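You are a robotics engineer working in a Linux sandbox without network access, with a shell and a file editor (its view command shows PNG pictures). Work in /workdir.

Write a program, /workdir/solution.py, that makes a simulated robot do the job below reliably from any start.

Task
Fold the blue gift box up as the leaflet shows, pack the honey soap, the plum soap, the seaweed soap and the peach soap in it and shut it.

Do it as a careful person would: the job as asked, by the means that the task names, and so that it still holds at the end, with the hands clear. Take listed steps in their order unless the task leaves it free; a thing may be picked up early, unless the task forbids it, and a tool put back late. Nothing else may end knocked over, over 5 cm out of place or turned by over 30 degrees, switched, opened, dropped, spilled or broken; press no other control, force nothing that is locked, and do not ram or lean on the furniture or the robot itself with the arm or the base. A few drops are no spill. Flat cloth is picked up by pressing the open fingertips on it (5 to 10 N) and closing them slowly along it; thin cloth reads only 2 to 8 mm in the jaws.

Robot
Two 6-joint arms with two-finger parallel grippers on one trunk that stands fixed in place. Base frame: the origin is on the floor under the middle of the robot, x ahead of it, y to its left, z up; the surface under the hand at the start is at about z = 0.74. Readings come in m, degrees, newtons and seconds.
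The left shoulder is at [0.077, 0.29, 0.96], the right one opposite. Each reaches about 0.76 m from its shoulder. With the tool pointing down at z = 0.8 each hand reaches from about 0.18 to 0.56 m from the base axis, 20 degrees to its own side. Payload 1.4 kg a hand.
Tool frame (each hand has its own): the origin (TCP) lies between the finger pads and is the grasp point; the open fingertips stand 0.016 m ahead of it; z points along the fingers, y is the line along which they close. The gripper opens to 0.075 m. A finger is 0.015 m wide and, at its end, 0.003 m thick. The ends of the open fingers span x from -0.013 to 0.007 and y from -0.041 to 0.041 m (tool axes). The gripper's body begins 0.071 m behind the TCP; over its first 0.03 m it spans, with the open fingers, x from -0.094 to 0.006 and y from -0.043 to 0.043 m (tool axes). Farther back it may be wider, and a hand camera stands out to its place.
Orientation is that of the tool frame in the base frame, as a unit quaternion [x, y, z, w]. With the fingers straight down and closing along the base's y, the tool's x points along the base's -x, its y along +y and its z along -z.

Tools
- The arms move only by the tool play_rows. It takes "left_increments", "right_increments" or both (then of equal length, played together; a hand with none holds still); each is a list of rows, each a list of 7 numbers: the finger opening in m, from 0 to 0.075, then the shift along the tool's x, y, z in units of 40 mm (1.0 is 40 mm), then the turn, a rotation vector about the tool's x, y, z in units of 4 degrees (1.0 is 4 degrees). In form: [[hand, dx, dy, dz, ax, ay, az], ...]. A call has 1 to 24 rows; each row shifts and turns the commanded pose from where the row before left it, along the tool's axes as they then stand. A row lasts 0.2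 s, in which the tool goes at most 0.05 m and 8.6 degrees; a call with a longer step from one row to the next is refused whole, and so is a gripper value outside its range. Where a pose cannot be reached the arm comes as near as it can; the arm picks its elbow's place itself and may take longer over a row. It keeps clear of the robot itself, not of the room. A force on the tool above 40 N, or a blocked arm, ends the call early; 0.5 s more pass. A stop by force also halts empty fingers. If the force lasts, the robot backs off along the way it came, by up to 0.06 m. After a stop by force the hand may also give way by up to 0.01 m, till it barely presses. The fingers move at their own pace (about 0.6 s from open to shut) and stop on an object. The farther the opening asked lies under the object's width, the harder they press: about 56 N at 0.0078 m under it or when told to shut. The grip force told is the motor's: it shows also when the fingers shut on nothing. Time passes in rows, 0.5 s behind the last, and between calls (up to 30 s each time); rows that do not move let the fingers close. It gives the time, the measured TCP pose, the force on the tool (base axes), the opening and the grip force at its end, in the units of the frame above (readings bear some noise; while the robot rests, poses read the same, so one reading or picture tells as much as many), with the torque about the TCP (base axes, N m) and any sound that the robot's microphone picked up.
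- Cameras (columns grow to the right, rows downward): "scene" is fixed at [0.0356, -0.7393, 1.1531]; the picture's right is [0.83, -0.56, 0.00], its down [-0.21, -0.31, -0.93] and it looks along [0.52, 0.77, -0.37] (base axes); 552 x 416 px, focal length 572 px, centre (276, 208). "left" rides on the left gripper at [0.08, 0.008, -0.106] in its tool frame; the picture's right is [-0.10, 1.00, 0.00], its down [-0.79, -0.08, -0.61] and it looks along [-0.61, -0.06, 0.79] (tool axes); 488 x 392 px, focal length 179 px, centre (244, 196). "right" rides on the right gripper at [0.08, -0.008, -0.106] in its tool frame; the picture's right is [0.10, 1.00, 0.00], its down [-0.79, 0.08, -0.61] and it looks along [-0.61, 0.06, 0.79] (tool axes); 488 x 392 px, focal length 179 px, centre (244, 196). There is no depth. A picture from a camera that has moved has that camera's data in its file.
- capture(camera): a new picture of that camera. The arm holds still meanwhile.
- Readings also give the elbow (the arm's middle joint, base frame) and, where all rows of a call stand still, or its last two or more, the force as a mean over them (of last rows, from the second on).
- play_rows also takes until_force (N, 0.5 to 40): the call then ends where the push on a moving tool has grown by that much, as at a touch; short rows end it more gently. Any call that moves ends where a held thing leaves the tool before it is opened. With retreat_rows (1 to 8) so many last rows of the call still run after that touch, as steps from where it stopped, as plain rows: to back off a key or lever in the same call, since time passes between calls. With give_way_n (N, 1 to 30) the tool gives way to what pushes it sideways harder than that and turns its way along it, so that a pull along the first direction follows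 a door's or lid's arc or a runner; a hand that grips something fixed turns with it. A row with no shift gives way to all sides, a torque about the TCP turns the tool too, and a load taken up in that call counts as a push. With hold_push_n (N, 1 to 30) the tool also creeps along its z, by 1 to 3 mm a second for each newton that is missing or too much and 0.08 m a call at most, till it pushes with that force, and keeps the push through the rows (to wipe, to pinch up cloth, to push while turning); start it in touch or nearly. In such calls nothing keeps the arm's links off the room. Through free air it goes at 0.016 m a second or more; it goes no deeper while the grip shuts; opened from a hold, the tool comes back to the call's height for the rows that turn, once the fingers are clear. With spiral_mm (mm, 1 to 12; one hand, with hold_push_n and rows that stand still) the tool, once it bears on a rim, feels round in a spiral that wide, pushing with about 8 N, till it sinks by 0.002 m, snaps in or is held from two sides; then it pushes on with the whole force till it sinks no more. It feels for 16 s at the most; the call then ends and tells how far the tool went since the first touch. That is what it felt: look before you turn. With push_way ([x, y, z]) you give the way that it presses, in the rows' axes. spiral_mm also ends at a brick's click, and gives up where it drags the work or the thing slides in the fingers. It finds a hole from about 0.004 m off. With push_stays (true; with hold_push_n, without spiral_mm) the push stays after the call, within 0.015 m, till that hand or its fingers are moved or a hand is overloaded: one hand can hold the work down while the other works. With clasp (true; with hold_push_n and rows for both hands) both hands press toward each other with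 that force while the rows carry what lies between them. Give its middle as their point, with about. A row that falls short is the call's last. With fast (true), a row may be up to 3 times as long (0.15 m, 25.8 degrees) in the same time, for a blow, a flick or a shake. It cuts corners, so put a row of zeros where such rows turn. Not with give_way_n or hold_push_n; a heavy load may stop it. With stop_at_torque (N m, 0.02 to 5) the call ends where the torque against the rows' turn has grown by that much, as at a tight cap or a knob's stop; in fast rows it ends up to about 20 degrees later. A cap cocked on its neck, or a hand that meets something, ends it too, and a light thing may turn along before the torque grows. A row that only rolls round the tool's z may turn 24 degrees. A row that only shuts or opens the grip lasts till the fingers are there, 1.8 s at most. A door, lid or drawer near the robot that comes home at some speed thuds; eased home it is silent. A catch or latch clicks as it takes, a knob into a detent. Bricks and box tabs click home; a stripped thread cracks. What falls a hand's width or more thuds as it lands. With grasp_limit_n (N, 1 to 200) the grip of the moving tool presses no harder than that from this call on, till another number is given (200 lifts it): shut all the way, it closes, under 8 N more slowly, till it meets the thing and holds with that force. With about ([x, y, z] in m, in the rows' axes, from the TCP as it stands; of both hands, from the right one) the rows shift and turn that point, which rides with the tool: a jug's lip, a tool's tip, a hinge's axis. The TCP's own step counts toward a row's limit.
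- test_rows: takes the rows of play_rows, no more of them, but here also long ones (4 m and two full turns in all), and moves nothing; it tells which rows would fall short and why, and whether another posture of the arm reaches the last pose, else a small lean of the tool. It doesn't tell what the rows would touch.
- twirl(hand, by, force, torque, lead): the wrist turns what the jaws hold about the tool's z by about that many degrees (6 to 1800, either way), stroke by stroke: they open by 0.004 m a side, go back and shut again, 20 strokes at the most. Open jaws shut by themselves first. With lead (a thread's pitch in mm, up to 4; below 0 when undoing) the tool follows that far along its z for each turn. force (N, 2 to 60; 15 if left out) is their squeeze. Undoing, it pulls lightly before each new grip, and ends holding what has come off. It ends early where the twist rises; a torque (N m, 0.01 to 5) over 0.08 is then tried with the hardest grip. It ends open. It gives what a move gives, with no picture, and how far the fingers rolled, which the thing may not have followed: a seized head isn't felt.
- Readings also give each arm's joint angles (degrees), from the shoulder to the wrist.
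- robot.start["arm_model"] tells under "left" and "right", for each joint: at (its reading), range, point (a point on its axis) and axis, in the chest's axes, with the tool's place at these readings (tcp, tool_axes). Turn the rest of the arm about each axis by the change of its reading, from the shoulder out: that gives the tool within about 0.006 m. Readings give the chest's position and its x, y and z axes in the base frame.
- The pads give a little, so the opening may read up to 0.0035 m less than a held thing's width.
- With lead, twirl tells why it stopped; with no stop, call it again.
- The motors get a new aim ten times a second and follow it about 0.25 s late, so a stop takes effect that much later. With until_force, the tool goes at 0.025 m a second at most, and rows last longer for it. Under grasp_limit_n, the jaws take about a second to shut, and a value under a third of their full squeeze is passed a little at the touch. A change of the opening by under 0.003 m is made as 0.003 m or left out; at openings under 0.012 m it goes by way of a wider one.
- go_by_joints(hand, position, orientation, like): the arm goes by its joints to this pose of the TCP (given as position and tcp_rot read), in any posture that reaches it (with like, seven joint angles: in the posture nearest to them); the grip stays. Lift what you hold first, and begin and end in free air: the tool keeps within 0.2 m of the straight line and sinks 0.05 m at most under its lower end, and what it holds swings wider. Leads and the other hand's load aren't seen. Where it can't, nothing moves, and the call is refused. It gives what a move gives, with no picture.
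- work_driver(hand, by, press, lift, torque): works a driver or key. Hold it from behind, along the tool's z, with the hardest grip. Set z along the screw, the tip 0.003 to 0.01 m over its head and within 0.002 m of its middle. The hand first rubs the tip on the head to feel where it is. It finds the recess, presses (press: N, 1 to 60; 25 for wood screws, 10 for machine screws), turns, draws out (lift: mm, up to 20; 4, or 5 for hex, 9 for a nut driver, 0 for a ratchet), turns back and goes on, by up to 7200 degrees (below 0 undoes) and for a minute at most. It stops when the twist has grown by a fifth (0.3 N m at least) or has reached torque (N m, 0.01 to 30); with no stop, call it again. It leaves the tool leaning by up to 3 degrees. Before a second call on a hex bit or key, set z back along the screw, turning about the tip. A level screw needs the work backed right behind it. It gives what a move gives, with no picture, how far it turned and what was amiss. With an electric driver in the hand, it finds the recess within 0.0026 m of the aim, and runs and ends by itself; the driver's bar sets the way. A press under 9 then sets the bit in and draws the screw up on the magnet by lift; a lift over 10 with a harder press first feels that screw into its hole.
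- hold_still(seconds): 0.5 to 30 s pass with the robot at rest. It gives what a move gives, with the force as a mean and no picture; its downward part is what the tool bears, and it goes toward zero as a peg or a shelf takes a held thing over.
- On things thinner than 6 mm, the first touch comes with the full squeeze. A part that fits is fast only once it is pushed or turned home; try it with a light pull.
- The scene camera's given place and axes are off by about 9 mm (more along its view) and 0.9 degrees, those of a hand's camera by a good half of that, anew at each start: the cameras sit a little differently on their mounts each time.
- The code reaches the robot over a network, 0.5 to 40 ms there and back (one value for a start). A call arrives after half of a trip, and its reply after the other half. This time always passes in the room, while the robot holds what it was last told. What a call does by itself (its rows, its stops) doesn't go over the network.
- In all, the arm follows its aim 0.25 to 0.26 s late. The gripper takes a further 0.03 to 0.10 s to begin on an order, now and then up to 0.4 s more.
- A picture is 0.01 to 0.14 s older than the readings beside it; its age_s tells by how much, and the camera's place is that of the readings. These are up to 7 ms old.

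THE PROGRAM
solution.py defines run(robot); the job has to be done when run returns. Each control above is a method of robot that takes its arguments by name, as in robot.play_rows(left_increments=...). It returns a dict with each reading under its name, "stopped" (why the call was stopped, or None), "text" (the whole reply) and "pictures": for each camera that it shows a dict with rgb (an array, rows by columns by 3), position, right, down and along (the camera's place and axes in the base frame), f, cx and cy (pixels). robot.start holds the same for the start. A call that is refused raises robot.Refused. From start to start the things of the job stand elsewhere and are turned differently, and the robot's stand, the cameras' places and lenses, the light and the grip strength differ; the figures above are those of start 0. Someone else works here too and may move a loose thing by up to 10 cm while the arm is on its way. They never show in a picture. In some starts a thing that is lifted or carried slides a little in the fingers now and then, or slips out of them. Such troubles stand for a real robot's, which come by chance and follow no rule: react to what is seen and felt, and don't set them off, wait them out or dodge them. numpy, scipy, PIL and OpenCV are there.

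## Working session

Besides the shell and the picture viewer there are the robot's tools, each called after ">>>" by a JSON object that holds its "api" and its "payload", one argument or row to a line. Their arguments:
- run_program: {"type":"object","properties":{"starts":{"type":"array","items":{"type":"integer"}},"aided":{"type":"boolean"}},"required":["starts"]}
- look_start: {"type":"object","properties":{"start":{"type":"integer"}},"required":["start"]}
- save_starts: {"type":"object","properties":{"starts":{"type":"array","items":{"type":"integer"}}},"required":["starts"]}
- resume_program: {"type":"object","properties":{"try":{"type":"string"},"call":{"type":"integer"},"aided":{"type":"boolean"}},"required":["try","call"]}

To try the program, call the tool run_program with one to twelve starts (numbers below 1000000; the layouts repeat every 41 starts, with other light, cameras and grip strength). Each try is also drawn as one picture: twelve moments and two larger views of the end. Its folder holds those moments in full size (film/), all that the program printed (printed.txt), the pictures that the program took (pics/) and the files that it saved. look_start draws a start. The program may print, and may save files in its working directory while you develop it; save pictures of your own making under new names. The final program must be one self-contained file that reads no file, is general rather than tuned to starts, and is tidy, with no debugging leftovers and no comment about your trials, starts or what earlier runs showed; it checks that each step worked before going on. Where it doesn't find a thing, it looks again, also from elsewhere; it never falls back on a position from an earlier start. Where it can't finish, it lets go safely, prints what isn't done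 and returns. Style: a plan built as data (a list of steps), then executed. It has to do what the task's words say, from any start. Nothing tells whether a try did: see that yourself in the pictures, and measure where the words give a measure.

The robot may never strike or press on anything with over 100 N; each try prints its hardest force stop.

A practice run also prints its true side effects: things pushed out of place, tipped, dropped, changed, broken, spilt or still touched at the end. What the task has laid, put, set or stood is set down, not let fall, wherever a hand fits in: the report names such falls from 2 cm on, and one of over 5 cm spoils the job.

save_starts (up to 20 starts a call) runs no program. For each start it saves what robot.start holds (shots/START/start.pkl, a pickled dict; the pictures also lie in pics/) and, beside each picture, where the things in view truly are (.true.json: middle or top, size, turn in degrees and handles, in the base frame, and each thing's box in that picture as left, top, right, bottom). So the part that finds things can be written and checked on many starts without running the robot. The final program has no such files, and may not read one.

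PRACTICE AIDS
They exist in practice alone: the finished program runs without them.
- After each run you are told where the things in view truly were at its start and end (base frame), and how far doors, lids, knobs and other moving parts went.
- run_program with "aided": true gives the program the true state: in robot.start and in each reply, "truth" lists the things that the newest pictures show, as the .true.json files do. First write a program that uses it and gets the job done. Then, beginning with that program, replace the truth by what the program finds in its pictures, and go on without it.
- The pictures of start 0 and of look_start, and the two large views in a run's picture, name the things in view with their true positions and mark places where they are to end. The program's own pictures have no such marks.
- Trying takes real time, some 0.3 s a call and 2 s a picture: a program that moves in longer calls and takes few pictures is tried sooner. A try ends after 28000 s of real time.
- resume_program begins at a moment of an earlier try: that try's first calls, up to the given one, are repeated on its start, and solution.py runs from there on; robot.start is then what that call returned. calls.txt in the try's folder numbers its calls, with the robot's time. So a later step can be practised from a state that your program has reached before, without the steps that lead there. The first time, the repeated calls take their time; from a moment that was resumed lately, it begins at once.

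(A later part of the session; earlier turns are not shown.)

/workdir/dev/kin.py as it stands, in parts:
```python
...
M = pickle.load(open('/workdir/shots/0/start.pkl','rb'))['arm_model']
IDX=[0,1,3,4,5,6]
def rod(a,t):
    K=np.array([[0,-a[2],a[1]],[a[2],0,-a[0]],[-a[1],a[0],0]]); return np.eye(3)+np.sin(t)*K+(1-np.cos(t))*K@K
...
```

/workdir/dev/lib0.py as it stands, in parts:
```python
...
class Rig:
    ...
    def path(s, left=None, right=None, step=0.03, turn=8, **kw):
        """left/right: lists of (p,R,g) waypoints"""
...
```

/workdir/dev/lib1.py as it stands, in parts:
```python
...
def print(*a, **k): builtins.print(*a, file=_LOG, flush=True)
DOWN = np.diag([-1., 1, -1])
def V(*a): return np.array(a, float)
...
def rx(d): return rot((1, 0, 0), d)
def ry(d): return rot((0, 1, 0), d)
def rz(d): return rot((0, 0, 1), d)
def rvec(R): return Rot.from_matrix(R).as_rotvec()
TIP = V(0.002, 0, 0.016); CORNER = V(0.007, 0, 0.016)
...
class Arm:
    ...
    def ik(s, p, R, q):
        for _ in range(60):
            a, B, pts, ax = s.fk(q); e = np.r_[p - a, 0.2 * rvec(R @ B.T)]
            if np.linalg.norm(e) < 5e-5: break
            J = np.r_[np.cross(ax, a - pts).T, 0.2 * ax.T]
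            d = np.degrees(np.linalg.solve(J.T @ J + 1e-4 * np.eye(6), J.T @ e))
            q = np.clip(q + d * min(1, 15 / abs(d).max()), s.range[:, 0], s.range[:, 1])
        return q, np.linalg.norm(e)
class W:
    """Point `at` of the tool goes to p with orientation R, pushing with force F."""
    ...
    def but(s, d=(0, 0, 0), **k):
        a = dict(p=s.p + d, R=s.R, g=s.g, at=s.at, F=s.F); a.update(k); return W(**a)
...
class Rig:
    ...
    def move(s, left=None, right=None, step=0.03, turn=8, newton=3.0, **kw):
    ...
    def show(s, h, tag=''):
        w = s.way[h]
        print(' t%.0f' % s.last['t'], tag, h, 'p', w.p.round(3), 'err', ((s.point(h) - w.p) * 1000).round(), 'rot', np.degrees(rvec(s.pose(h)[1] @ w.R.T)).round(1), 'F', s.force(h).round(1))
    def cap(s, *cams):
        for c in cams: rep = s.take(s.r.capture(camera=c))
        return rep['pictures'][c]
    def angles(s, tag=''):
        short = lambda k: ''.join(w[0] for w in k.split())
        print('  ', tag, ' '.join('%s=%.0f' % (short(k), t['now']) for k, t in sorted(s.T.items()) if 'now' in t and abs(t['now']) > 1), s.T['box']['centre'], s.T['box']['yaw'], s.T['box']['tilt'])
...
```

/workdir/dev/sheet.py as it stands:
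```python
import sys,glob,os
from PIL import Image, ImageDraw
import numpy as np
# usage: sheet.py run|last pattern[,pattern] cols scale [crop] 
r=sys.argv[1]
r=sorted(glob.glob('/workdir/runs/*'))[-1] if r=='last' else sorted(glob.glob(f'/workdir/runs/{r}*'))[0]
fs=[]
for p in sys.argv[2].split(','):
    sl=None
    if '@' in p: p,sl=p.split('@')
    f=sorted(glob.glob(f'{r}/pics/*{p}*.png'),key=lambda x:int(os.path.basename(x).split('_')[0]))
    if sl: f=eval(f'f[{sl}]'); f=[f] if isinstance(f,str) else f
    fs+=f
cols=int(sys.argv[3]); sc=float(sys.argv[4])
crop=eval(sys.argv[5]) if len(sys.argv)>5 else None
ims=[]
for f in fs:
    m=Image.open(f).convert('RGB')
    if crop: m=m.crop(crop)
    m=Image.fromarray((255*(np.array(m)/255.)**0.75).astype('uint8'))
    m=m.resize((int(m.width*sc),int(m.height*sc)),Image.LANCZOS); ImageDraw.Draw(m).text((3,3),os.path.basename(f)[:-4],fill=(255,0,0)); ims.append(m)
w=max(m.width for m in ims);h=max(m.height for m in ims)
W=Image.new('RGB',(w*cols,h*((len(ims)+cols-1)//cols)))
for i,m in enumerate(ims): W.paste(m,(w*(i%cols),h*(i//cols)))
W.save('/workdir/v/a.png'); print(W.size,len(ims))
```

View /workdir/v/a.png

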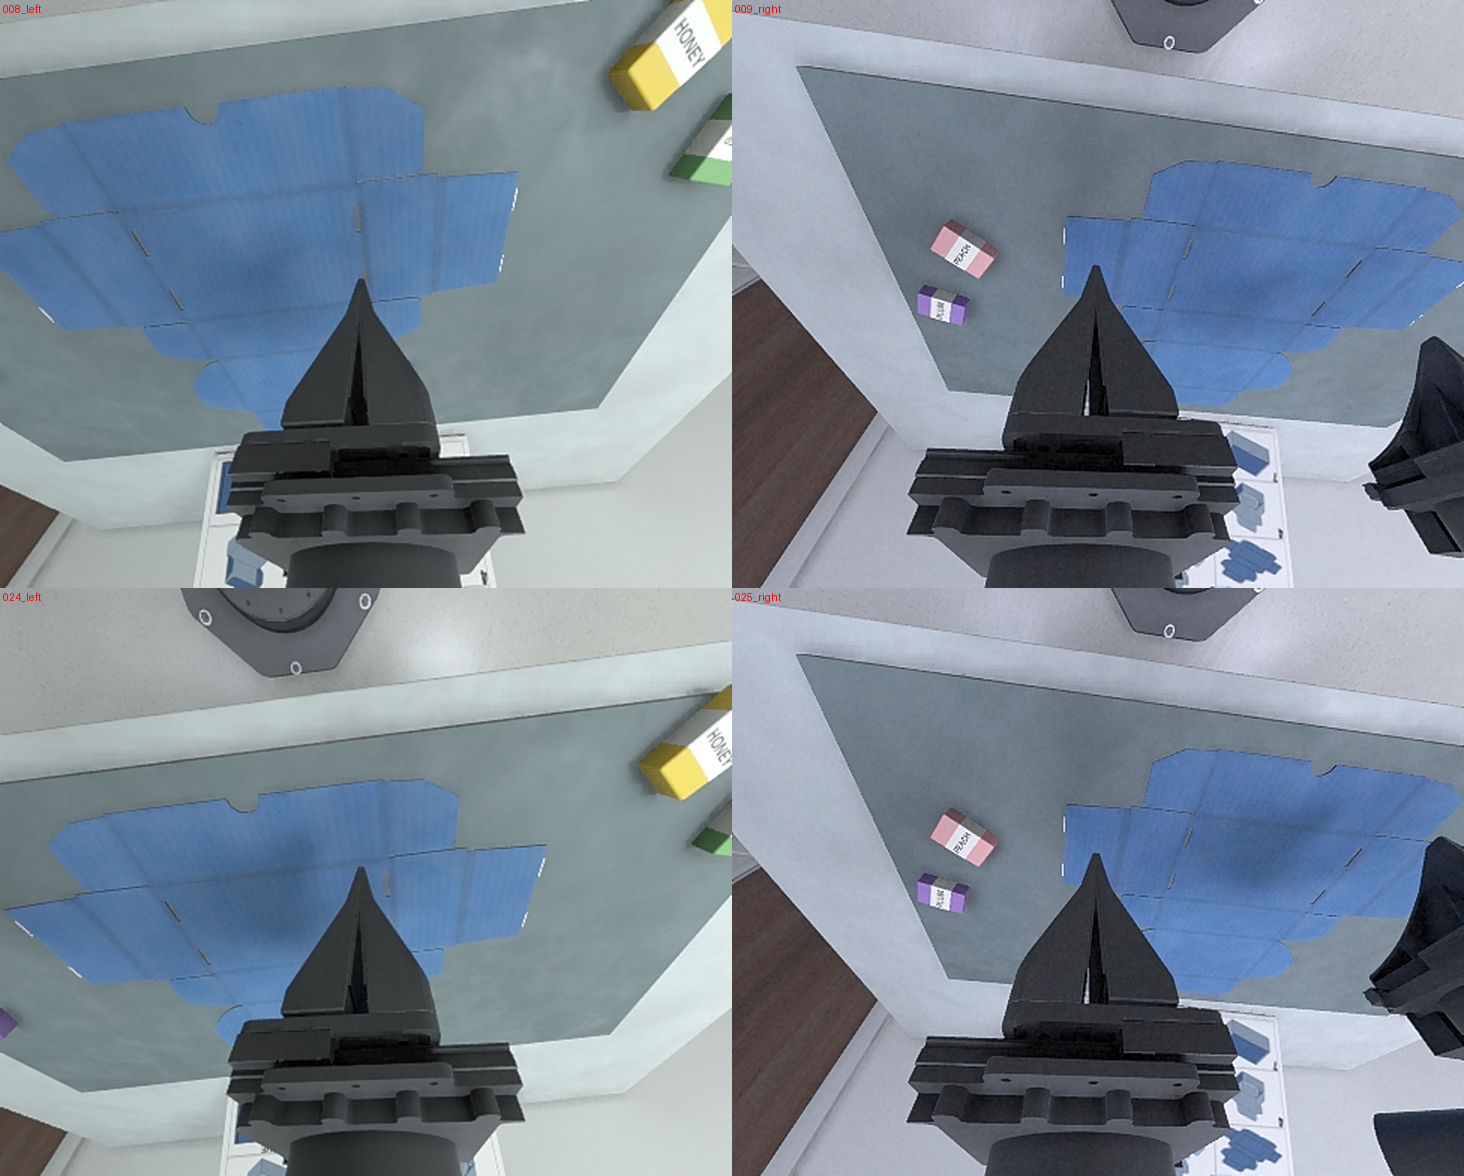

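```bash
cd /workdir && python3 dev/sheet.py 004 "right@1:" 3 0.8; python3 -c "
from PIL import Image
im=Image.open('v/b.png'); print(im.size)"
```

```text
(1170, 939) 7
(1656, 1248)
```

View /workdir/v/b.png

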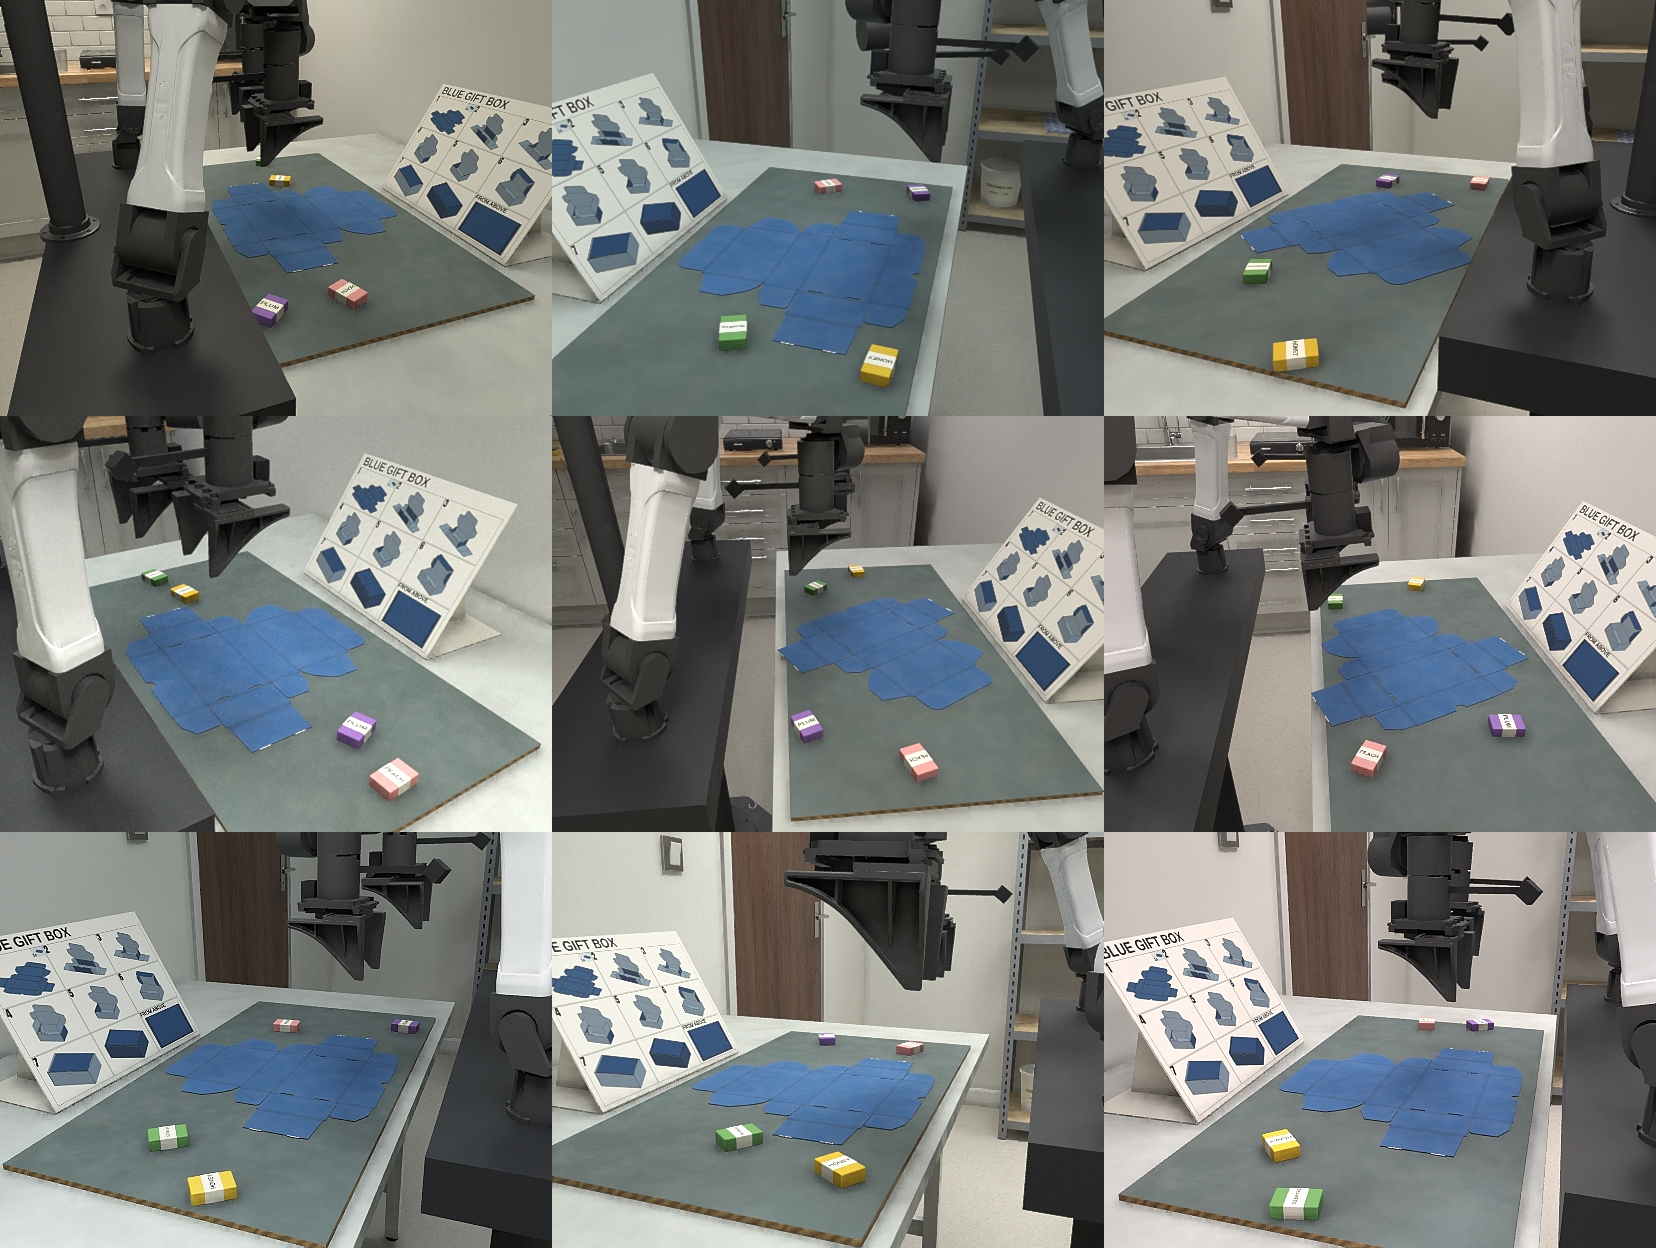

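```bash
cd /workdir && cat > dev/e1.py <<'EOF'
def frame(g):
    b = g.T['box']; return V(b['centre'][0], b['centre'][1], 0.749), rz(b['yaw'] + 90)
def experiment(g):
    o, A = frame(g)
    def B(p, R, gr=0.0, at=TIP, F=(0, 0, 0)): return W(o + A @ V(*p), A @ R, gr, at, A @ V(*F))
    def rep(s, h='right', cam='scene'):
        g.cap(cam); g.show(h, s); g.angles()
    H = B((0.02, -0.02, 0.002), rx(-35) @ rz(-90) @ DOWN)
    at = V(0.005, -0.003, 0.016); Y = -0.03
    def RR(lean): return ry(lean) @ rx(15) @ rz(90) @ DOWN
    def arc(th, r, lean, P, N):
        c, s = math.cos(math.radians(th)), math.sin(math.radians(th))
        return B((-0.056 - r * c, Y, r * s), RR(lean), 0, at, (P * c + N * s, 0, -P * s + N * c))
    S = B((-0.130, Y, 0.0), RR(5), 0, at)
    g.move(left=[H.but((0, 0.03, 0.08)), H.but((0, 0, 0.015))], right=[S.but((-0.02, -0.05, 0.08)), S.but((0, 0, 0.015))])
    g.move(left=[H, H.but(F=(0, 0, -15))], right=[S, S.but(F=(0, 0, -2))], step=0.005); g.show('left'); g.show('right')
    g.move(left=H.but(F=(-3, 0, -15)), right=B((-0.1156, Y, 0), RR(5), 0, at, (7, 0, -2)), step=0.005); rep('pre')
    g.move(right=[arc(th, 0.0596, np.interp(th, (20, 60), (5, -15)), np.interp(th, (30, 60), (7, 2)), 2.5) for th in range(10, 61, 10)], newton=6); rep('60')
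    g.move(right=[arc(60, 0.075, -20, 0, 0), arc(20, 0.09, -25, 0, 0)]); rep('rel')
    g.move(right=[arc(15, 0.05, -35, 0, 0)]); 
    for top in (75, 90, 105, 120, 135):
        g.move(right=[arc(th, 0.045, np.interp(th, (40, 100), (-35, -10)), 0, 3) for th in range(max(30, top - 45), top + 1, 15)]); rep('to %d' % top)
        g.move(right=[arc(th, 0.045, np.interp(th, (40, 100), (-35, -10)), 0, 0) for th in (top - 25, top - 50)]); rep('rel')
    g.cap('left', 'right')
EOF
cat dev/lib1.py dev/e1.py > solution.py
```

```text
(no output)
```

>>> {"api": "run_program", "payload": {
  "starts": [1],
  "aided": true
}}

```text
start 1: the program ran to its end; ended at 6 s after 3 calls; force stops 0; side effects: gb board is still touched; gift box is still touched; picture: runs/018_start1/film.png
truly, at the start (base frame, m): blue gift box middle [0.444, 0.04, 0.75], turned -90.0 degrees; honey soap middle [0.33, 0.335, 0.758], turned -41.0 degrees; blue gift box inside top [0.448, 0.04, 0.751], turned -90.0 degrees; plum soap middle [0.526, -0.326, 0.758], turned 73.0 degrees; seaweed soap middle [0.388, 0.405, 0.758], turned 166.0 degrees; peach soap middle [0.44, -0.282, 0.758], turned 54.0 degrees; blue gift box left front ear middle [0.36, 0.158, 0.75], turned to -0.0 degrees (shut 90.0, open 0.0); blue gift box left wall top middle [0.444, 0.198, 0.75], turned to -0.0 degrees (shut 90.0, open 0.0); blue gift box left inner wall middle [0.444, 0.23, 0.75], turned to -0.0 degrees (shut 90.0, open 0.0); blue gift box left outer wall middle [0.444, 0.166, 0.75], turned to 0.0 degrees (shut 90.0, open 0.0); blue gift box front wall middle [0.358, 0.04, 0.75], turned to 0.0 degrees (shut 90.0, open 0.0); blue gift box right front ear middle [0.36, -0.078,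 0.75], turned to -0.0 degrees (shut 90.0, open 0.0); blue gift box left back ear middle [0.528, 0.158, 0.75], turned to 0.0 degrees (shut 90.0, open 0.0); blue gift box right outer wall middle [0.444, -0.086, 0.75], turned to 0.0 degrees (shut 90.0, open 0.0); blue gift box back wall middle [0.53, 0.04, 0.75], turned to -0.0 degrees (shut 90.0, open 0.0); blue gift box right wall top middle [0.444, -0.118, 0.75], turned to -0.0 degrees (shut 90.0, open 0.0)
truly, at the end (base frame, m): blue gift box middle [0.444, 0.04, 0.75], turned -90.0 degrees; honey soap middle [0.33, 0.335, 0.758], turned -41.0 degrees; blue gift box inside top [0.448, 0.04, 0.751], turned -90.0 degrees; plum soap middle [0.526, -0.326, 0.758], turned 73.0 degrees; seaweed soap middle [0.388, 0.405, 0.758], turned 166.0 degrees; peach soap middle [0.44, -0.282, 0.758], turned 54.0 degrees; blue gift box front wall middle [0.358, 0.04, 0.75], turned to -0.0 degrees (shut 90.0, open 0.0); gift box work board middle [0.528, 0.04, 0.744], turned -90.0 degrees; blue gift box back wall middle [0.53, 0.04, 0.75], turned to 0.0 degrees (shut 90.0, open 0.0); blue gift box right front ear middle [0.36, -0.078, 0.75], turned to 0.0 degrees (shut 90.0, open 0.0); blue gift box right outer wall middle [0.444, -0.086, 0.75], turned to 0.0 degrees (shut 90.0, open 0.0); blue gift box right back ear middle [0.528, -0.078, 0.75], turned to 0.0 degrees (shut 90.0, open 0.0); blue gift box left outer wall middle [0.444, 0.166, 0.75], turned to 0.0 degrees (shut 90.0, open 0.0); blue gift box left back ear middle [0.528, 0.158, 0.75], turned to 0.0 degrees (shut 90.0, open 0.0); blue gift box lid middle [0.615, 0.04, 0.75], turned to -0.0 degrees (shut 90.0, open 0.0); blue gift box left front ear middle [0.36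, 0.158, 0.75], turned to 0.0 degrees (shut 90.0, open 0.0)
truly, parts that move: blue gift box left front ear turns from 90 (shut) to 0 (open) degrees: -0 at the start, -0 to -0 on the way, 0 at the end; blue gift box left wall top turns from 90 (shut) to 0 (open) degrees: -0 at the start, -0 to -0 on the way, -0 at the end; blue gift box left inner wall turns from 90 (shut) to 0 (open) degrees: -0 at the start, -0 to -0 on the way, -0 at the end; blue gift box left outer wall turns from 90 (shut) to 0 (open) degrees: 0 at the start, 0 to 0 on the way, 0 at the end; blue gift box front wall turns from 90 (shut) to 0 (open) degrees: 0 at the start, 0 to 0 on the way, -0 at the end; blue gift box right front ear turns from 90 (shut) to 0 (open) degrees: -0 at the start, -0 to -0 on the way, 0 at the end; blue gift box left back ear turns from 90 (shut) to 0 (open) degrees: 0 at the start, 0 to 0 on the way, 0 at the end; blue gift box right outer wall turns from 90 (shut) to 0 (open) degrees: 0 at the start, 0 to 0 on the way, 0 at the end
```

```bash
cd /workdir && cat $(ls -d runs/* | tail -1)/log.txt
```

```text
   NOTE left hand out of reach, approached as far as the arm can: row 7 (row 7: the arm would meet the other arm; short by 0.003 m and 0.0 degrees)
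SHORT short
```

```bash
cd /workdir && cat > dev/e1.py <<'EOF'
def experiment(g):
    g.move(left=W((0.33, 0.25, 0.9), DOWN), right=W((0.33, -0.3, 0.9), DOWN))
    rng = np.random.default_rng(0); out = []
    def row(a, b): return [0.0, *(a[1].T @ (b[0] - a[0]) / 0.04), *(np.degrees(rvec(a[1].T @ b[1])) / 4)]
    def orient(s):
        return ry(rng.uniform(-45, 20)) @ rx(-s * rng.uniform(-10, 45)) @ rz(-s * rng.uniform(-50, 140)) @ DOWN
    def ok(h, P):
        q, e = g.arm[h].ik(P[0], P[1], g.q[h]); r = g.arm[h].range
        return e < 1e-3 and min((q - r[:, 0]).min(), (r[:, 1] - q).min()) > 3
    while len(out) < 900:
        body = len(out) >= 780
        L = V(rng.uniform(.3, .48), rng.uniform(-.08, .12), rng.uniform(.77, .88)), orient(1)
        RR = orient(-1); end = L[0] + V(rng.uniform(-.15, .15), 0.02, rng.uniform(-.08, .08)); end[2] = max(end[2], .77)
        d = V(rng.uniform(-.08, .08), -0.3, 0)
        if body: L = g.cmd['left']; end = V(0.1, rng.uniform(-.25, .05), rng.uniform(.77, .9)); d = V(0.3, 0, 0)
        P = [(end + d * (1 - i / 20), RR) for i in range(21)]
        if not (ok('left', L) and ok('right', P[0]) and ok('right', P[10 if body else 16])): continue
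        Z = [0.0] * 7
        lr = [Z, row(g.cmd['left'], L)] + [Z] * 20
        rr = [row(g.cmd['right'], P[0]), Z] + [row(a, b) for a, b in zip(P, P[1:])]
        try: t = g.r.test_rows(left_increments=lr, right_increments=rr)['text']
        except g.r.Refused as e: t = 'REFUSED ' + str(e)
        out.append((L, P, t))
        if len(out) < 4: print(t)
    pickle.dump(out, open('coll.pkl', 'wb'))
EOF
cat dev/lib1.py dev/e1.py > solution.py
```

```text
(no output)
```

>>> {"api": "run_program", "payload": {
  "starts": [1],
  "aided": true
}}

```text
start 1: the program ran to its end; ended at 39 s after 901 calls; force stops 0; side effects: none; picture: runs/019_start1/film.png
truly, at the start (base frame, m): blue gift box middle [0.444, 0.04, 0.75], turned -90.0 degrees; honey soap middle [0.33, 0.335, 0.758], turned -41.0 degrees; blue gift box inside top [0.448, 0.04, 0.751], turned -90.0 degrees; plum soap middle [0.526, -0.326, 0.758], turned 73.0 degrees; seaweed soap middle [0.388, 0.405, 0.758], turned 166.0 degrees; peach soap middle [0.44, -0.282, 0.758], turned 54.0 degrees; blue gift box left front ear middle [0.36, 0.158, 0.75], turned to -0.0 degrees (shut 90.0, open 0.0); blue gift box left wall top middle [0.444, 0.198, 0.75], turned to -0.0 degrees (shut 90.0, open 0.0); blue gift box left inner wall middle [0.444, 0.23, 0.75], turned to -0.0 degrees (shut 90.0, open 0.0); blue gift box left outer wall middle [0.444, 0.166, 0.75], turned to 0.0 degrees (shut 90.0, open 0.0); blue gift box front wall middle [0.358, 0.04, 0.75], turned to 0.0 degrees (shut 90.0, open 0.0); blue gift box right front ear middle [0.36, -0.078, 0.75], turned to -0.0 degrees (shut 90.0, open 0.0); blue gift box left back ear middle [0.528, 0.158, 0.75], turned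 to 0.0 degrees (shut 90.0, open 0.0); blue gift box right outer wall middle [0.444, -0.086, 0.75], turned to 0.0 degrees (shut 90.0, open 0.0); blue gift box back wall middle [0.53, 0.04, 0.75], turned to -0.0 degrees (shut 90.0, open 0.0); blue gift box right wall top middle [0.444, -0.118, 0.75], turned to -0.0 degrees (shut 90.0, open 0.0)
truly, at the end (base frame, m): blue gift box middle [0.444, 0.04, 0.75], turned -90.0 degrees; honey soap middle [0.33, 0.335, 0.758], turned -41.0 degrees; blue gift box inside top [0.448, 0.04, 0.751], turned -90.0 degrees; plum soap middle [0.526, -0.326, 0.758], turned 73.0 degrees; seaweed soap middle [0.388, 0.405, 0.758], turned 166.0 degrees; peach soap middle [0.44, -0.282, 0.758], turned 54.0 degrees; blue gift box left front ear middle [0.36, 0.158, 0.75], turned to -0.0 degrees (shut 90.0, open 0.0); blue gift box left inner wall middle [0.444, 0.23, 0.75], turned to -0.0 degrees (shut 90.0, open 0.0); blue gift box left wall top middle [0.444, 0.198, 0.75], turned to -0.0 degrees (shut 90.0, open 0.0); blue gift box left outer wall middle [0.444, 0.166, 0.75], turned to 0.0 degrees (shut 90.0, open 0.0); blue gift box right inner wall middle [0.444, -0.15, 0.75], turned to -0.0 degrees (shut 90.0, open 0.0); blue gift box front wall middle [0.358, 0.04, 0.75], turned to 0.0 degrees (shut 90.0, open 0.0); blue gift box left back ear middle [0.528, 0.158, 0.75], turned to 0.0 degrees (shut 90.0, open 0.0); blue gift box right wall top middle [0.444, -0.118, 0.75], turned to -0.0 degrees (shut 90.0, open 0.0); blue gift box right front ear middle [0.36, -0.078, 0.75], turned to -0.0 degrees (shut 90.0, open 0.0); blue gift box right outer wall middle [0.444, -0.086, 0.75], turned to 0.0 degrees (shut 90.0, open 0.0)
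truly, parts that move: blue gift box left front ear turns from 90 (shut) to 0 (open) degrees: -0 at the start, -0 to -0 on the way, -0 at the end; blue gift box left wall top turns from 90 (shut) to 0 (open) degrees: -0 at the start, -0 to -0 on the way, -0 at the end; blue gift box left inner wall turns from 90 (shut) to 0 (open) degrees: -0 at the start, -0 to -0 on the way, -0 at the end; blue gift box left outer wall turns from 90 (shut) to 0 (open) degrees: 0 at the start, 0 to 0 on the way, 0 at the end; blue gift box front wall turns from 90 (shut) to 0 (open) degrees: 0 at the start, 0 to 0 on the way, 0 at the end; blue gift box right front ear turns from 90 (shut) to 0 (open) degrees: -0 at the start, -0 to -0 on the way, -0 at the end; blue gift box left back ear turns from 90 (shut) to 0 (open) degrees: 0 at the start, 0 to 0 on the way, 0 at the end; blue gift box right outer wall turns from 90 (shut) to 0 (open) degrees: 0 at the start, 0 to 0 on the way, 0 at the end
```

```bash
cd /workdir && cat $(ls -d runs/* | tail -1)/log.txt | cut -c1-900
```

```text
every row is in reach
every row is in reach
right hand would fall short: row 19, 20, 21, 22 (row 19: the arm would meet the other arm; short by 0.004 m and 0.0 degrees; no clear posture reaches the last pose from here; it does with the tool turned by [14.0, 5.0, 1.0] degrees about the base axes)
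```

```bash
cd /workdir && cp runs/019_start1/coll.pkl dev/coll.pkl && python3 -c "
import pickle,re,collections
o=pickle.load(open('dev/coll.pkl','rb'))
c=collections.Counter()
for i,(L,P,t) in enumerate(o):
    m=re.findall(r'(left|right) hand would fall short.*?\(row (\d+): (.*?); short by',t)
    c[(i>=780,tuple((a,re.sub(r'[\d.]+','N',r)) for a,n,r in m))]+=1
for k,v in c.most_common(): print(v,k)
"; python3 dev/sheet.py 017 "scene@1:2" 1 2.5; ls runs/019_start1/film
```

```text
476 (False, (('right', 'the arm would meet the other arm'),))
208 (False, ())
106 (True, (('right', "the arm would meet the robot's body"),))
75 (False, (('right', "the arm would meet the robot's body"),))
14 (True, ())
12 (False, (('right', "the arm can't take that pose from this posture"),))
4 (False, (('right', 'joint N at its end (N is at the shoulder)'),))
3 (False, (('right', 'the arm is stretched'),))
1 (False, (('left', "the arm would meet the robot's body"), ('right', 'the arm would meet the other arm')))
1 (False, (('left', "the arm would meet the robot's body"),))
(1380, 1040) 1
00_0s.png
01_5s.png
02_5s.png
03_10s.png
04_15s.png
05_20s.png
06_20s.png
07_25s.png
08_30s.png
09_35s.png
10_35s.png
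11_39s.png
```

View /workdir/runs/018_start1/film/11_6s.png

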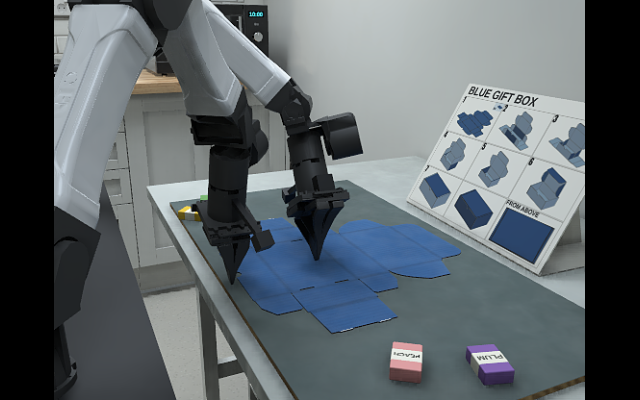

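```bash
cd /workdir && cat > dev/fitcoll.py <<'EOF'
import pickle,re,sys
sys.path.insert(0,'dev')
from kin import *
def frames(h,q):
    """frames (R,t) of: forearm, link4, link5, tool"""
    m=M[h]; R=np.eye(3); t=V(0,0,0.96); out=[]
    et=np.array(m['axis'][1]); ez=V(0,0,1); er=np.cross(et,ez)
    for i,a in zip(IDX,q):
        A=np.array(m['axis'][i]); A=A/np.linalg.norm(A); P=np.array(m['point'][i])
        r=rod(A,np.radians(a-m['at'][i])); t=t+R@(P-r@P); R=R@r
        if i==3:
            d=np.array(m['point'][4])-P; d/=np.linalg.norm(d); out.append((R@np.c_[d,et,np.cross(d,et)],R@m['point'][4]+t))
        if i==4: out.append((R@np.c_[er,et,ez],R@P+t))
        if i==5: out.append((R@np.c_[er,et,ez],R@(np.array(m['point'][6])+V(0,0,.0356))+t))
    out.append((R@np.array(m['tool_axes']).T,R@m['tcp']+t))
    return np.array([o[0] for o in out]),np.array([o[1] for o in out])
S0=[(0,-.16,0,0.0,.035),(0,-.11,0,0,.035),(0,-.06,0,0,.035),(1,0,0,0,.04),(1,.05,0,-.02,.03),(1,.075,0,-.07,.04),(1,.05,0,-.07,.04),(2,0,0,0,.04),(2,0,0,-.03,.037),
 (3,-.044,0,-.105,.037),(3,-.075,.03,-.08,.02),(3,-.01,.03,-.08,.02),(3,-.044,.045,-.085,.02),(3,-.02,0,-.04,.025),(3,-.002,0,0,.014),(3,.082,0,-.108,.024),(3,.035,0,-.11,.012)]
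def expand(S):
    S=np.array(S); m=S[abs(np.array(S0)[:,2])>0].copy(); m[:,2]*=-1; return np.r_[S,m]
def centres(F,S):
    k=S[:,0].astype(int); return np.einsum('nsij,sj->nsi',F[0][:,k],S[:,1:4])+F[1][:,k]
def gap(FL,FR,S):
    a=centres(FL,S); b=centres(FR,S)
    return (np.linalg.norm(a[:,:,None]-b[:,None],axis=3)-S[:,4][:,None]-S[:,4][None]).min((1,2))
def stack(fs): return np.array([f[0] for f in fs]),np.array([f[1] for f in fs])
if __name__=='__main__':
    o=pickle.load(open('dev/coll.pkl','rb')); L_=[];R_=[];kind=[];body=[]
    for i,(L,P,t) in enumerate(o):
        m=re.findall(r'(left|right) hand would fall short.*?\(row (\d+): (.*?); short by ([\d.]+)',t)
        if any(x[0]=='left' for x in m): continue
        fl=frames('left',ik('left',*L)[0])
        if not m: p=P[-1][0]; k=0
        else:
            n=int(m[0][1]); 
            if n<=3: continue
            d=P[0][0]-P[-1][0]; p=P[n-2][0]+d/np.linalg.norm(d)*min(.015,float(m[0][3])); k=1 if 'other' in m[0][2] else 2 if 'body' in m[0][2] else 3
        q,e,_=ik('right',p,P[0][1])
        if e>1e-3 or k==3: continue
        if k==2: body.append((p,P[0][1],q)); continue
        L_.append(fl);R_.append(frames('right',q));kind.append(k)
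    FL=stack(L_);FR=stack(R_);kind=np.array(kind); s0=np.array(S0,float)
    free=np.ones_like(s0,bool); free[:,0]=0; free[s0[:,2]==0,2]=0
    def mk(x): s=s0.copy(); s[free]=x; return s
    def res(x):
        d=gap(FL,FR,expand(mk(x))); return np.r_[np.where(kind==1,d,np.minimum(d,0)),0.3*(x-s0[free])]
    r=least_squares(res,s0[free],loss='soft_l1',f_scale=.004,max_nfev=60)
    d=gap(FL,FR,expand(mk(r.x))); print(len(d),np.percentile(d[kind==1],[1,5,25,50,75,95,99]),np.sort(d[kind==0])[:5]); print(mk(r.x))
    S=expand(mk(r.x)); np.save('dev/spheres.npy',S)
    FB=stack([frames('right',b[2]) for b in body]); C=centres(FB,S)
    def bd(x):
        pole=np.hypot(C[...,0]-x[0],C[...,1])-x[1]-S[:,4]
        plate=np.linalg.norm(np.maximum(np.stack([C[...,0]-x[2],C[...,2]-x[3]],-1),0),axis=-1)-S[:,4]
        return np.minimum(pole.min(1),plate.min(1))
    r=least_squares(bd,[0,.04,.13,.8],loss='soft_l1',f_scale=.004); print(len(body),r.x,np.percentile(bd(r.x),[1,5,25,50,75,95,99]))
EOF
python3 dev/fitcoll.py
```

```text
698 [-0.01  -0.006 -0.002  0.     0.002  0.009  0.016] [-0.017 -0.016 -0.012 -0.01  -0.008]
[[ 0.    -0.215  0.     0.014  0.064]
 [ 0.    -0.092  0.     0.015  0.03 ]
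 [ 0.     0.003  0.    -0.004  0.048]
 [ 1.     0.018  0.    -0.055  0.034]
 [ 1.     0.068  0.    -0.045  0.028]
 [ 1.     0.051  0.    -0.062  0.03 ]
 [ 1.     0.069  0.    -0.079  0.033]
 [ 2.    -0.013  0.     0.004  0.028]
 [ 2.     0.003  0.    -0.017  0.03 ]
 [ 3.    -0.063  0.    -0.128  0.018]
 [ 3.    -0.136  0.057 -0.072 -0.017]
 [ 3.    -0.029  0.038 -0.082  0.006]
 [ 3.    -0.069  0.122 -0.083 -0.014]
 [ 3.    -0.075  0.    -0.025  0.009]
 [ 3.    -0.033  0.     0.01   0.006]
 [ 3.     0.092  0.    -0.122  0.006]
 [ 3.     0.035  0.    -0.106  0.009]]
122 [ 0.003 -0.093  0.281  0.88 ] [-0.018 -0.009 -0.009 -0.009 -0.006  0.005  0.037]
```

```bash
cd /workdir && python3 - <<'EOF'
import re
s=open('dev/fitcoll.py').read()
s=s.replace("0.3*(x-s0[free])]","(x-s0[free])*np.where(s0[:,:1]==3,3.0,0.8).repeat(5,1)[free]]").replace("loss='soft_l1',f_scale=.004,max_nfev=60","max_nfev=40")
s=s.replace("(0,-.16,0,0.0,.035)","(0,-.22,0,0.01,.04),(0,-.17,0,0.01,.035)").replace("(0,-.06,0,0,.035)","(0,-.06,0,0,.03),(0,-.03,0,0,.03)")
s=s[:s.index("    def bd(x):")]+'''    def bd(x):
        pole=np.hypot(C[...,0]-x[0],C[...,1])-x[1]-S[:,4]
        plate=np.linalg.norm(np.maximum(np.stack([C[...,0]-x[2],C[...,2]-x[3],x[4]-C[...,2]],-1),0),axis=-1)-S[:,4]
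        return np.minimum(pole.min(1),plate.min(1))
    for x0 in ([0,.03,.13,.85,.8],[0,.03,.15,.86,.75],[0.05,.03,.12,.86,.8]):
        r=least_squares(bd,x0,loss='soft_l1',f_scale=.004); print(len(body),r.x,np.percentile(bd(r.x),[1,5,25,50,75,95,99]))
    print(np.array([np.r_[b[0],b[2]] for b,d in zip(body,bd(r.x)) if d>.02])[:12])
'''
open('dev/fitcoll.py','w').write(s)
EOF
python3 dev/fitcoll.py
```

```text
698 [-0.011 -0.007 -0.003 -0.001  0.002  0.008  0.014] [-0.011 -0.011 -0.011 -0.01  -0.009]
[[ 0.    -0.22   0.     0.004  0.054]
 [ 0.    -0.171  0.     0.012  0.041]
 [ 0.    -0.106  0.     0.014  0.028]
 [ 0.    -0.054  0.    -0.002  0.034]
 [ 0.    -0.03   0.    -0.     0.03 ]
 [ 1.     0.004  0.    -0.009  0.049]
 [ 1.     0.065  0.    -0.039  0.027]
 [ 1.     0.07   0.    -0.078  0.033]
 [ 1.     0.053  0.    -0.071  0.03 ]
 [ 2.    -0.001  0.     0.003  0.033]
 [ 2.     0.005  0.    -0.016  0.032]
 [ 3.    -0.043  0.    -0.112  0.019]
 [ 3.    -0.082  0.031 -0.073  0.01 ]
 [ 3.    -0.012  0.032 -0.08   0.008]
 [ 3.    -0.044  0.041 -0.086  0.006]
 [ 3.    -0.02   0.    -0.042  0.012]
 [ 3.    -0.004  0.     0.001  0.008]
 [ 3.     0.083  0.    -0.11   0.01 ]
 [ 3.     0.035  0.    -0.109  0.008]]
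122 [-0.061  0.041  0.382  0.87   0.795] [-0.019 -0.012 -0.012 -0.012 -0.008  0.012  0.046]
122 [ 0.736 -0.847  0.168  0.882  0.75 ] [-0.01  -0.01  -0.008 -0.003  0.002  0.017  0.058]
122 [-0.041 -0.14   1.293  0.878  0.762] [-0.019 -0.016 -0.012 -0.012 -0.008  0.007  0.038]
[[  0.192  -0.311   0.931  -5.994 -36.301 139.574  63.13   84.109 -18.709]
 [  0.234  -0.293   0.94   -2.603 -49.401 146.553  48.027  79.204 -21.455]]
```

```bash
cd /workdir && cat > dev/des.py <<'EOF'
import sys; sys.path.insert(0,'/workdir/dev')
from kin import *
from fitcoll import frames,gap,stack
S=np.load('/workdir/dev/spheres.npy'); S[S[:,0]==3,4]+=.006
TIP=V(.002,0,.016)
def two(pl,RL,pr,RR,al=TIP,ar=TIP):
    ql,el,ml=ik('left',pl-RL@al,RL); qr,er,mr=ik('right',pr-RR@ar,RR)
    if max(el,er)>1e-3: return -1,-1,-1
    return round(float(gap(stack([frames('left',ql)]),stack([frames('right',qr)]),S)[0])*1000),round(ml),round(mr)
EOF
python3 - <<'EOF'
import sys; sys.path.insert(0,'/workdir/dev')
from des import *
o=V(.444,.04,.749)
for yaw in (-90,-45,0,30):
  for ll in (30,45):
    for lr in (15,30):
      RL=rx(-ll)@rz(yaw)@DOWN
      print(yaw,ll,lr,[two(o+V(.02,-.03,0),RL,o+V(x,-.03,z),ry(l)@rx(lr)@rz(90)@DOWN) for x,z,l in ((-.125,0,5),(-.085,.05,-15),(-.03,.035,-10))])
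EOF
```

```text
-90 30 15 [(4, 57, 55), (2, 57, 65), (-55, 57, 56)]
-90 30 30 [(22, 57, 62), (36, 57, 56), (-17, 57, 68)]
-90 45 15 [(7, 48, 55), (25, 48, 65), (-17, 48, 56)]
-90 45 30 [(37, 48, 62), (51, 48, 56), (5, 48, 68)]
-45 30 15 [(27, 51, 55), (29, 51, 65), (-22, 51, 56)]
-45 30 30 [(50, 51, 62), (63, 51, 56), (14, 51, 68)]
-45 45 15 [(36, 47, 55), (48, 47, 65), (6, 47, 56)]
-45 45 30 [(66, 47, 62), (82, 47, 56), (33, 47, 68)]
0 30 15 [(-8, 51, 55), (25, 51, 65), (0, 51, 56)]
0 30 30 [(10, 51, 62), (45, 51, 56), (23, 51, 68)]
0 45 15 [(10, 46, 55), (50, 46, 65), (27, 46, 56)]
0 45 30 [(38, 46, 62), (68, 46, 56), (44, 46, 68)]
30 30 15 [(7, 55, 55), (17, 55, 65), (1, 55, 56)]
30 30 30 [(4, 55, 62), (24, 55, 56), (3, 55, 68)]
30 45 15 [(5, 46, 55), (23, 46, 65), (2, 46, 56)]
30 45 30 [(14, 46, 62), (41, 46, 56), (21, 46, 68)]
```

```bash
cd /workdir && cat > dev/e1.py <<'EOF'
def frame(g):
    b = g.T['box']; return V(b['centre'][0], b['centre'][1], 0.749), rz(b['yaw'] + 90)
def experiment(g):
    o, A = frame(g)
    def B(p, R, gr=0.0, at=TIP, F=(0, 0, 0)): return W(o + A @ V(*p), A @ R, gr, at, A @ V(*F))
    def rep(s, h='right', cam='scene'):
        g.cap(cam); g.show(h, s); g.angles()
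    H = B((0.025, -0.02, 0.002), rx(-42) @ rz(-40) @ DOWN)
    at = V(0.006, -0.003, 0.016); Y = -0.035
    def RR(lean): return ry(lean) @ rx(28) @ rz(90) @ DOWN
    def arc(th, r, lean, P, N):
        c, s = math.cos(math.radians(th)), math.sin(math.radians(th))
        return B((-0.056 - r * c, Y, r * s), RR(lean), 0, at, (P * c + N * s, 0, -P * s + N * c))
    S = B((-0.130, Y, 0.0), RR(5), 0, at)
    g.move(left=[H.but((0, 0.03, 0.08)), H.but((0, 0, 0.015))], right=[S.but((-0.02, -0.05, 0.08)), S.but((0, 0, 0.015))])
    g.move(left=[H, H.but(F=(0, 0, -15))], right=[S, S.but(F=(0, 0, -2))], step=0.005); g.show('left'); g.show('right')
    g.move(left=H.but(F=(-3, 0, -15)), right=B((-0.1156, Y, 0), RR(5), 0, at, (7, 0, -2)), step=0.005); rep('pre')
    g.move(right=[arc(th, 0.0596, np.interp(th, (20, 60), (5, -15)), np.interp(th, (30, 60), (7, 2)), 2.5) for th in range(10, 61, 10)], newton=6); rep('60')
    g.move(right=[arc(60, 0.075, -20, 0, 0), arc(20, 0.09, -25, 0, 0)]); rep('rel')
    g.move(right=[arc(15, 0.05, -35, 0, 0)]); 
    for top in (75, 90, 105, 120, 135):
        g.move(right=[arc(th, 0.045, np.interp(th, (40, 100), (-35, -15)), 0, 3) for th in range(max(30, top - 45), top + 1, 15)]); rep('to %d' % top)
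        g.move(right=[arc(th, 0.045, np.interp(th, (40, 100), (-35, -15)), 0, 0) for th in (top - 25, top - 50)]); rep('rel')
    g.cap('left', 'right')
EOF
cat dev/lib1.py dev/e1.py > solution.py
```

```text
(no output)
```

>>> {"api": "run_program", "payload": {
  "starts": [1],
  "aided": true
}}

```text
start 1: the program ran to its end; ended at 25 s after 31 calls; force stops 0; side effects: gift box is still touched; picture: runs/020_start1/film.png
truly, at the start (base frame, m): blue gift box middle [0.444, 0.04, 0.75], turned -90.0 degrees; honey soap middle [0.33, 0.335, 0.758], turned -41.0 degrees; blue gift box inside top [0.448, 0.04, 0.751], turned -90.0 degrees; plum soap middle [0.526, -0.326, 0.758], turned 73.0 degrees; seaweed soap middle [0.388, 0.405, 0.758], turned 166.0 degrees; peach soap middle [0.44, -0.282, 0.758], turned 54.0 degrees; blue gift box left front ear middle [0.36, 0.158, 0.75], turned to -0.0 degrees (shut 90.0, open 0.0); blue gift box left wall top middle [0.444, 0.198, 0.75], turned to -0.0 degrees (shut 90.0, open 0.0); blue gift box left inner wall middle [0.444, 0.23, 0.75], turned to -0.0 degrees (shut 90.0, open 0.0); blue gift box left outer wall middle [0.444, 0.166, 0.75], turned to 0.0 degrees (shut 90.0, open 0.0); blue gift box front wall middle [0.358, 0.04, 0.75], turned to 0.0 degrees (shut 90.0, open 0.0); blue gift box right front ear middle [0.36, -0.078, 0.75], turned to -0.0 degrees (shut 90.0, open 0.0); blue gift box left back ear middle [0.528, 0.158, 0.75], turned to 0.0 degrees (shut 90.0, open 0.0); blue gift box right outer wall middle [0.444, -0.086, 0.75], turned to 0.0 degrees (shut 90.0, open 0.0); blue gift box back wall middle [0.53, 0.04, 0.75], turned to -0.0 degrees (shut 90.0,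 open 0.0); blue gift box right wall top middle [0.444, -0.118, 0.75], turned to -0.0 degrees (shut 90.0, open 0.0)
truly, at the end (base frame, m): blue gift box middle [0.444, 0.04, 0.75], turned -90.0 degrees; honey soap middle [0.33, 0.335, 0.758], turned -41.0 degrees; blue gift box inside top [0.448, 0.04, 0.751], turned -90.0 degrees; plum soap middle [0.526, -0.326, 0.758], turned 73.0 degrees; seaweed soap middle [0.388, 0.405, 0.758], turned 166.0 degrees; peach soap middle [0.44, -0.282, 0.758], turned 54.0 degrees; gift box work board middle [0.528, 0.04, 0.744], turned -90.0 degrees; blue gift box back wall middle [0.53, 0.04, 0.75], turned to 0.0 degrees (shut 90.0, open 0.0); blue gift box front wall middle [0.358, 0.04, 0.75], turned to -0.0 degrees (shut 90.0, open 0.0); blue gift box right front ear middle [0.359, -0.078, 0.75], turned to 0.0 degrees (shut 90.0, open 0.0); blue gift box right outer wall middle [0.444, -0.086, 0.75], turned to 0.0 degrees (shut 90.0, open 0.0); blue gift box right back ear middle [0.528, -0.078, 0.75], turned to 0.0 degrees (shut 90.0, open 0.0); blue gift box left back ear middle [0.528, 0.158, 0.75], turned to 0.0 degrees (shut 90.0, open 0.0); blue gift box left outer wall middle [0.444, 0.166, 0.75], turned to 0.0 degrees (shut 90.0, open 0.0); blue gift box lid middle [0.615, 0.04, 0.75], turned to -0.0 degrees (shut 90.0, open 0.0); blue gift box right wall top middle [0.444, -0.118, 0.75], turned to -0.0 degrees (shut 90.0, open 0.0)
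truly, parts that move: blue gift box left front ear turns from 90 (shut) to 0 (open) degrees: -0 at the start, -0 to -0 on the way, 0 at the end; blue gift box left wall top turns from 90 (shut) to 0 (open) degrees: -0 at the start, -0 to -0 on the way, -0 at the end; blue gift box left inner wall turns from 90 (shut) to 0 (open) degrees: -0 at the start, -0 to -0 on the way, -0 at the end; blue gift box left outer wall turns from 90 (shut) to 0 (open) degrees: 0 at the start, 0 to 0 on the way, 0 at the end; blue gift box front wall turns from 90 (shut) to 0 (open) degrees: 0 at the start, 0 to 0 on the way, -0 at the end; blue gift box right front ear turns from 90 (shut) to 0 (open) degrees: -0 at the start, -0 to -0 on the way, 0 at the end; blue gift box left back ear turns from 90 (shut) to 0 (open) degrees: 0 at the start, 0 to 0 on the way, 0 at the end; blue gift box right outer wall turns from 90 (shut) to 0 (open) degrees: 0 at the start, 0 to 0 on the way, 0 at the end
```

```bash
cd /workdir && cat $(ls -d runs/* | tail -1)/log.txt
```

```text
 t6  left p [0.469 0.02  0.751] err [3. 1. 5.] rot [ 0.4 -0.5  0. ] F [  0.3  -1.3 -16.5]
 t6  right p [0.314 0.005 0.749] err [ 1. -1.  0.] rot [ 0.1 -0.  -0.2] F [-0.1  0.3 -2.5]
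 t7 pre right p [0.328 0.005 0.749] err [49.  6. 13.] rot [  1.1 -10.3  -1.7] F [ 0.7  0.6 -1.7]
     [0.444, 0.04, 0.75] -90.0 0
 t9 60 right p [0.358 0.005 0.801] err [18.  1.  8.] rot [ 0.7 -3.6 -1.7] F [-0.  -0.2  0.4]
     [0.444, 0.04, 0.75] -90.0 0
 t10 rel right p [0.303 0.005 0.78 ] err [1. 2. 3.] rot [ 0.4 -0.2  0. ] F [ 0.7  0.5 -1.4]
     [0.444, 0.04, 0.75] -90.0 0
 t13 to 75 right p [0.376 0.005 0.792] err [20.  4. 18.] rot [ 1.5 -4.6 -1.3] F [ 1.5  1.  -2.2]
     [0.444, 0.04, 0.75] -90.0 0
 t14 rel right p [0.347 0.005 0.768] err [-0.  0.  3.] rot [ 0.4 -0.2  0.1] F [ 2.   1.  -2.6]
     [0.444, 0.04, 0.75] -90.0 0
 t15 to 90 right p [0.388 0.005 0.794] err [19.  1. 13.] rot [ 1.  -4.4 -1.6] F [ 0.8  0.7 -1.6]
     [0.444, 0.04, 0.75] -90.0 0
 t17 rel right p [0.354 0.005 0.778] err [-1.  1.  4.] rot [ 0.2 -0.  -0. ] F [ 3.6  1.9 -4.3]
     [0.444, 0.04, 0.75] -90.0 0
 t18 to 105 right p [0.4   0.005 0.792] err [16. -2.  7.] rot [ 0.5 -3.9 -1.3] F [ 0.2  0.1 -0.6]
     [0.444, 0.04, 0.75] -90.0 0
 t20 rel right p [0.362 0.005 0.786] err [ 1.  0. -0.] rot [ 0.1  0.2 -0.1] F [-0.5 -0.3  0.8]
     [0.444, 0.04, 0.75] -90.0 0
 t21 to 120 right p [0.41  0.005 0.788] err [12. -3.  4.] rot [ 0.  -2.8 -1.4] F [ 0.1  0.1 -0.6]
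     [0.444, 0.04, 0.75] -90.0 0
 t22 rel right p [0.373 0.005 0.791] err [ 0.  0. -0.] rot [ 0.   0.3 -0.1] F [-0.  -0.1  0.2]
     [0.444, 0.04, 0.75] -90.0 0
 t23 to 135 right p [0.42  0.005 0.781] err [ 8. -4.  0.] rot [-0.8 -1.6 -1.1] F [ 0.5  0.4 -1.1]
     [0.444, 0.04, 0.75] -90.0 0
 t24 rel right p [0.384 0.005 0.794] err [ 1.  0. -2.] rot [-0.2  0.2 -0.1] F [-1.  -0.7  2. ]
     [0.444, 0.04, 0.75] -90.0 0
```

```bash
cd /workdir && python3 - <<'EOF'
s=open('dev/e1.py').read()
s=s.replace("S.but(F=(0, 0, -2))]","S.but(F=(0, 0, -6))]")
s=s.replace("right=B((-0.1156, Y, 0), RR(5), 0, at, (7, 0, -2)), step=0.005); rep('pre')","right=[B((-0.105, Y, -0.003), RR(5), 0, at, (2, 0, -6)), B((-0.1156, Y, 0), RR(5), 0, at, (8, 0, -6))], step=0.005); rep('pre', cam='right')")
s=s.replace("    g.move(right=[arc(60, 0.075","    if g.T['front wall']['now'] < 5: return\n    g.move(right=[arc(60, 0.075")
open('dev/e1.py','w').write(s)
EOF
cat dev/lib1.py dev/e1.py > solution.py
```

```text
(no output)
```

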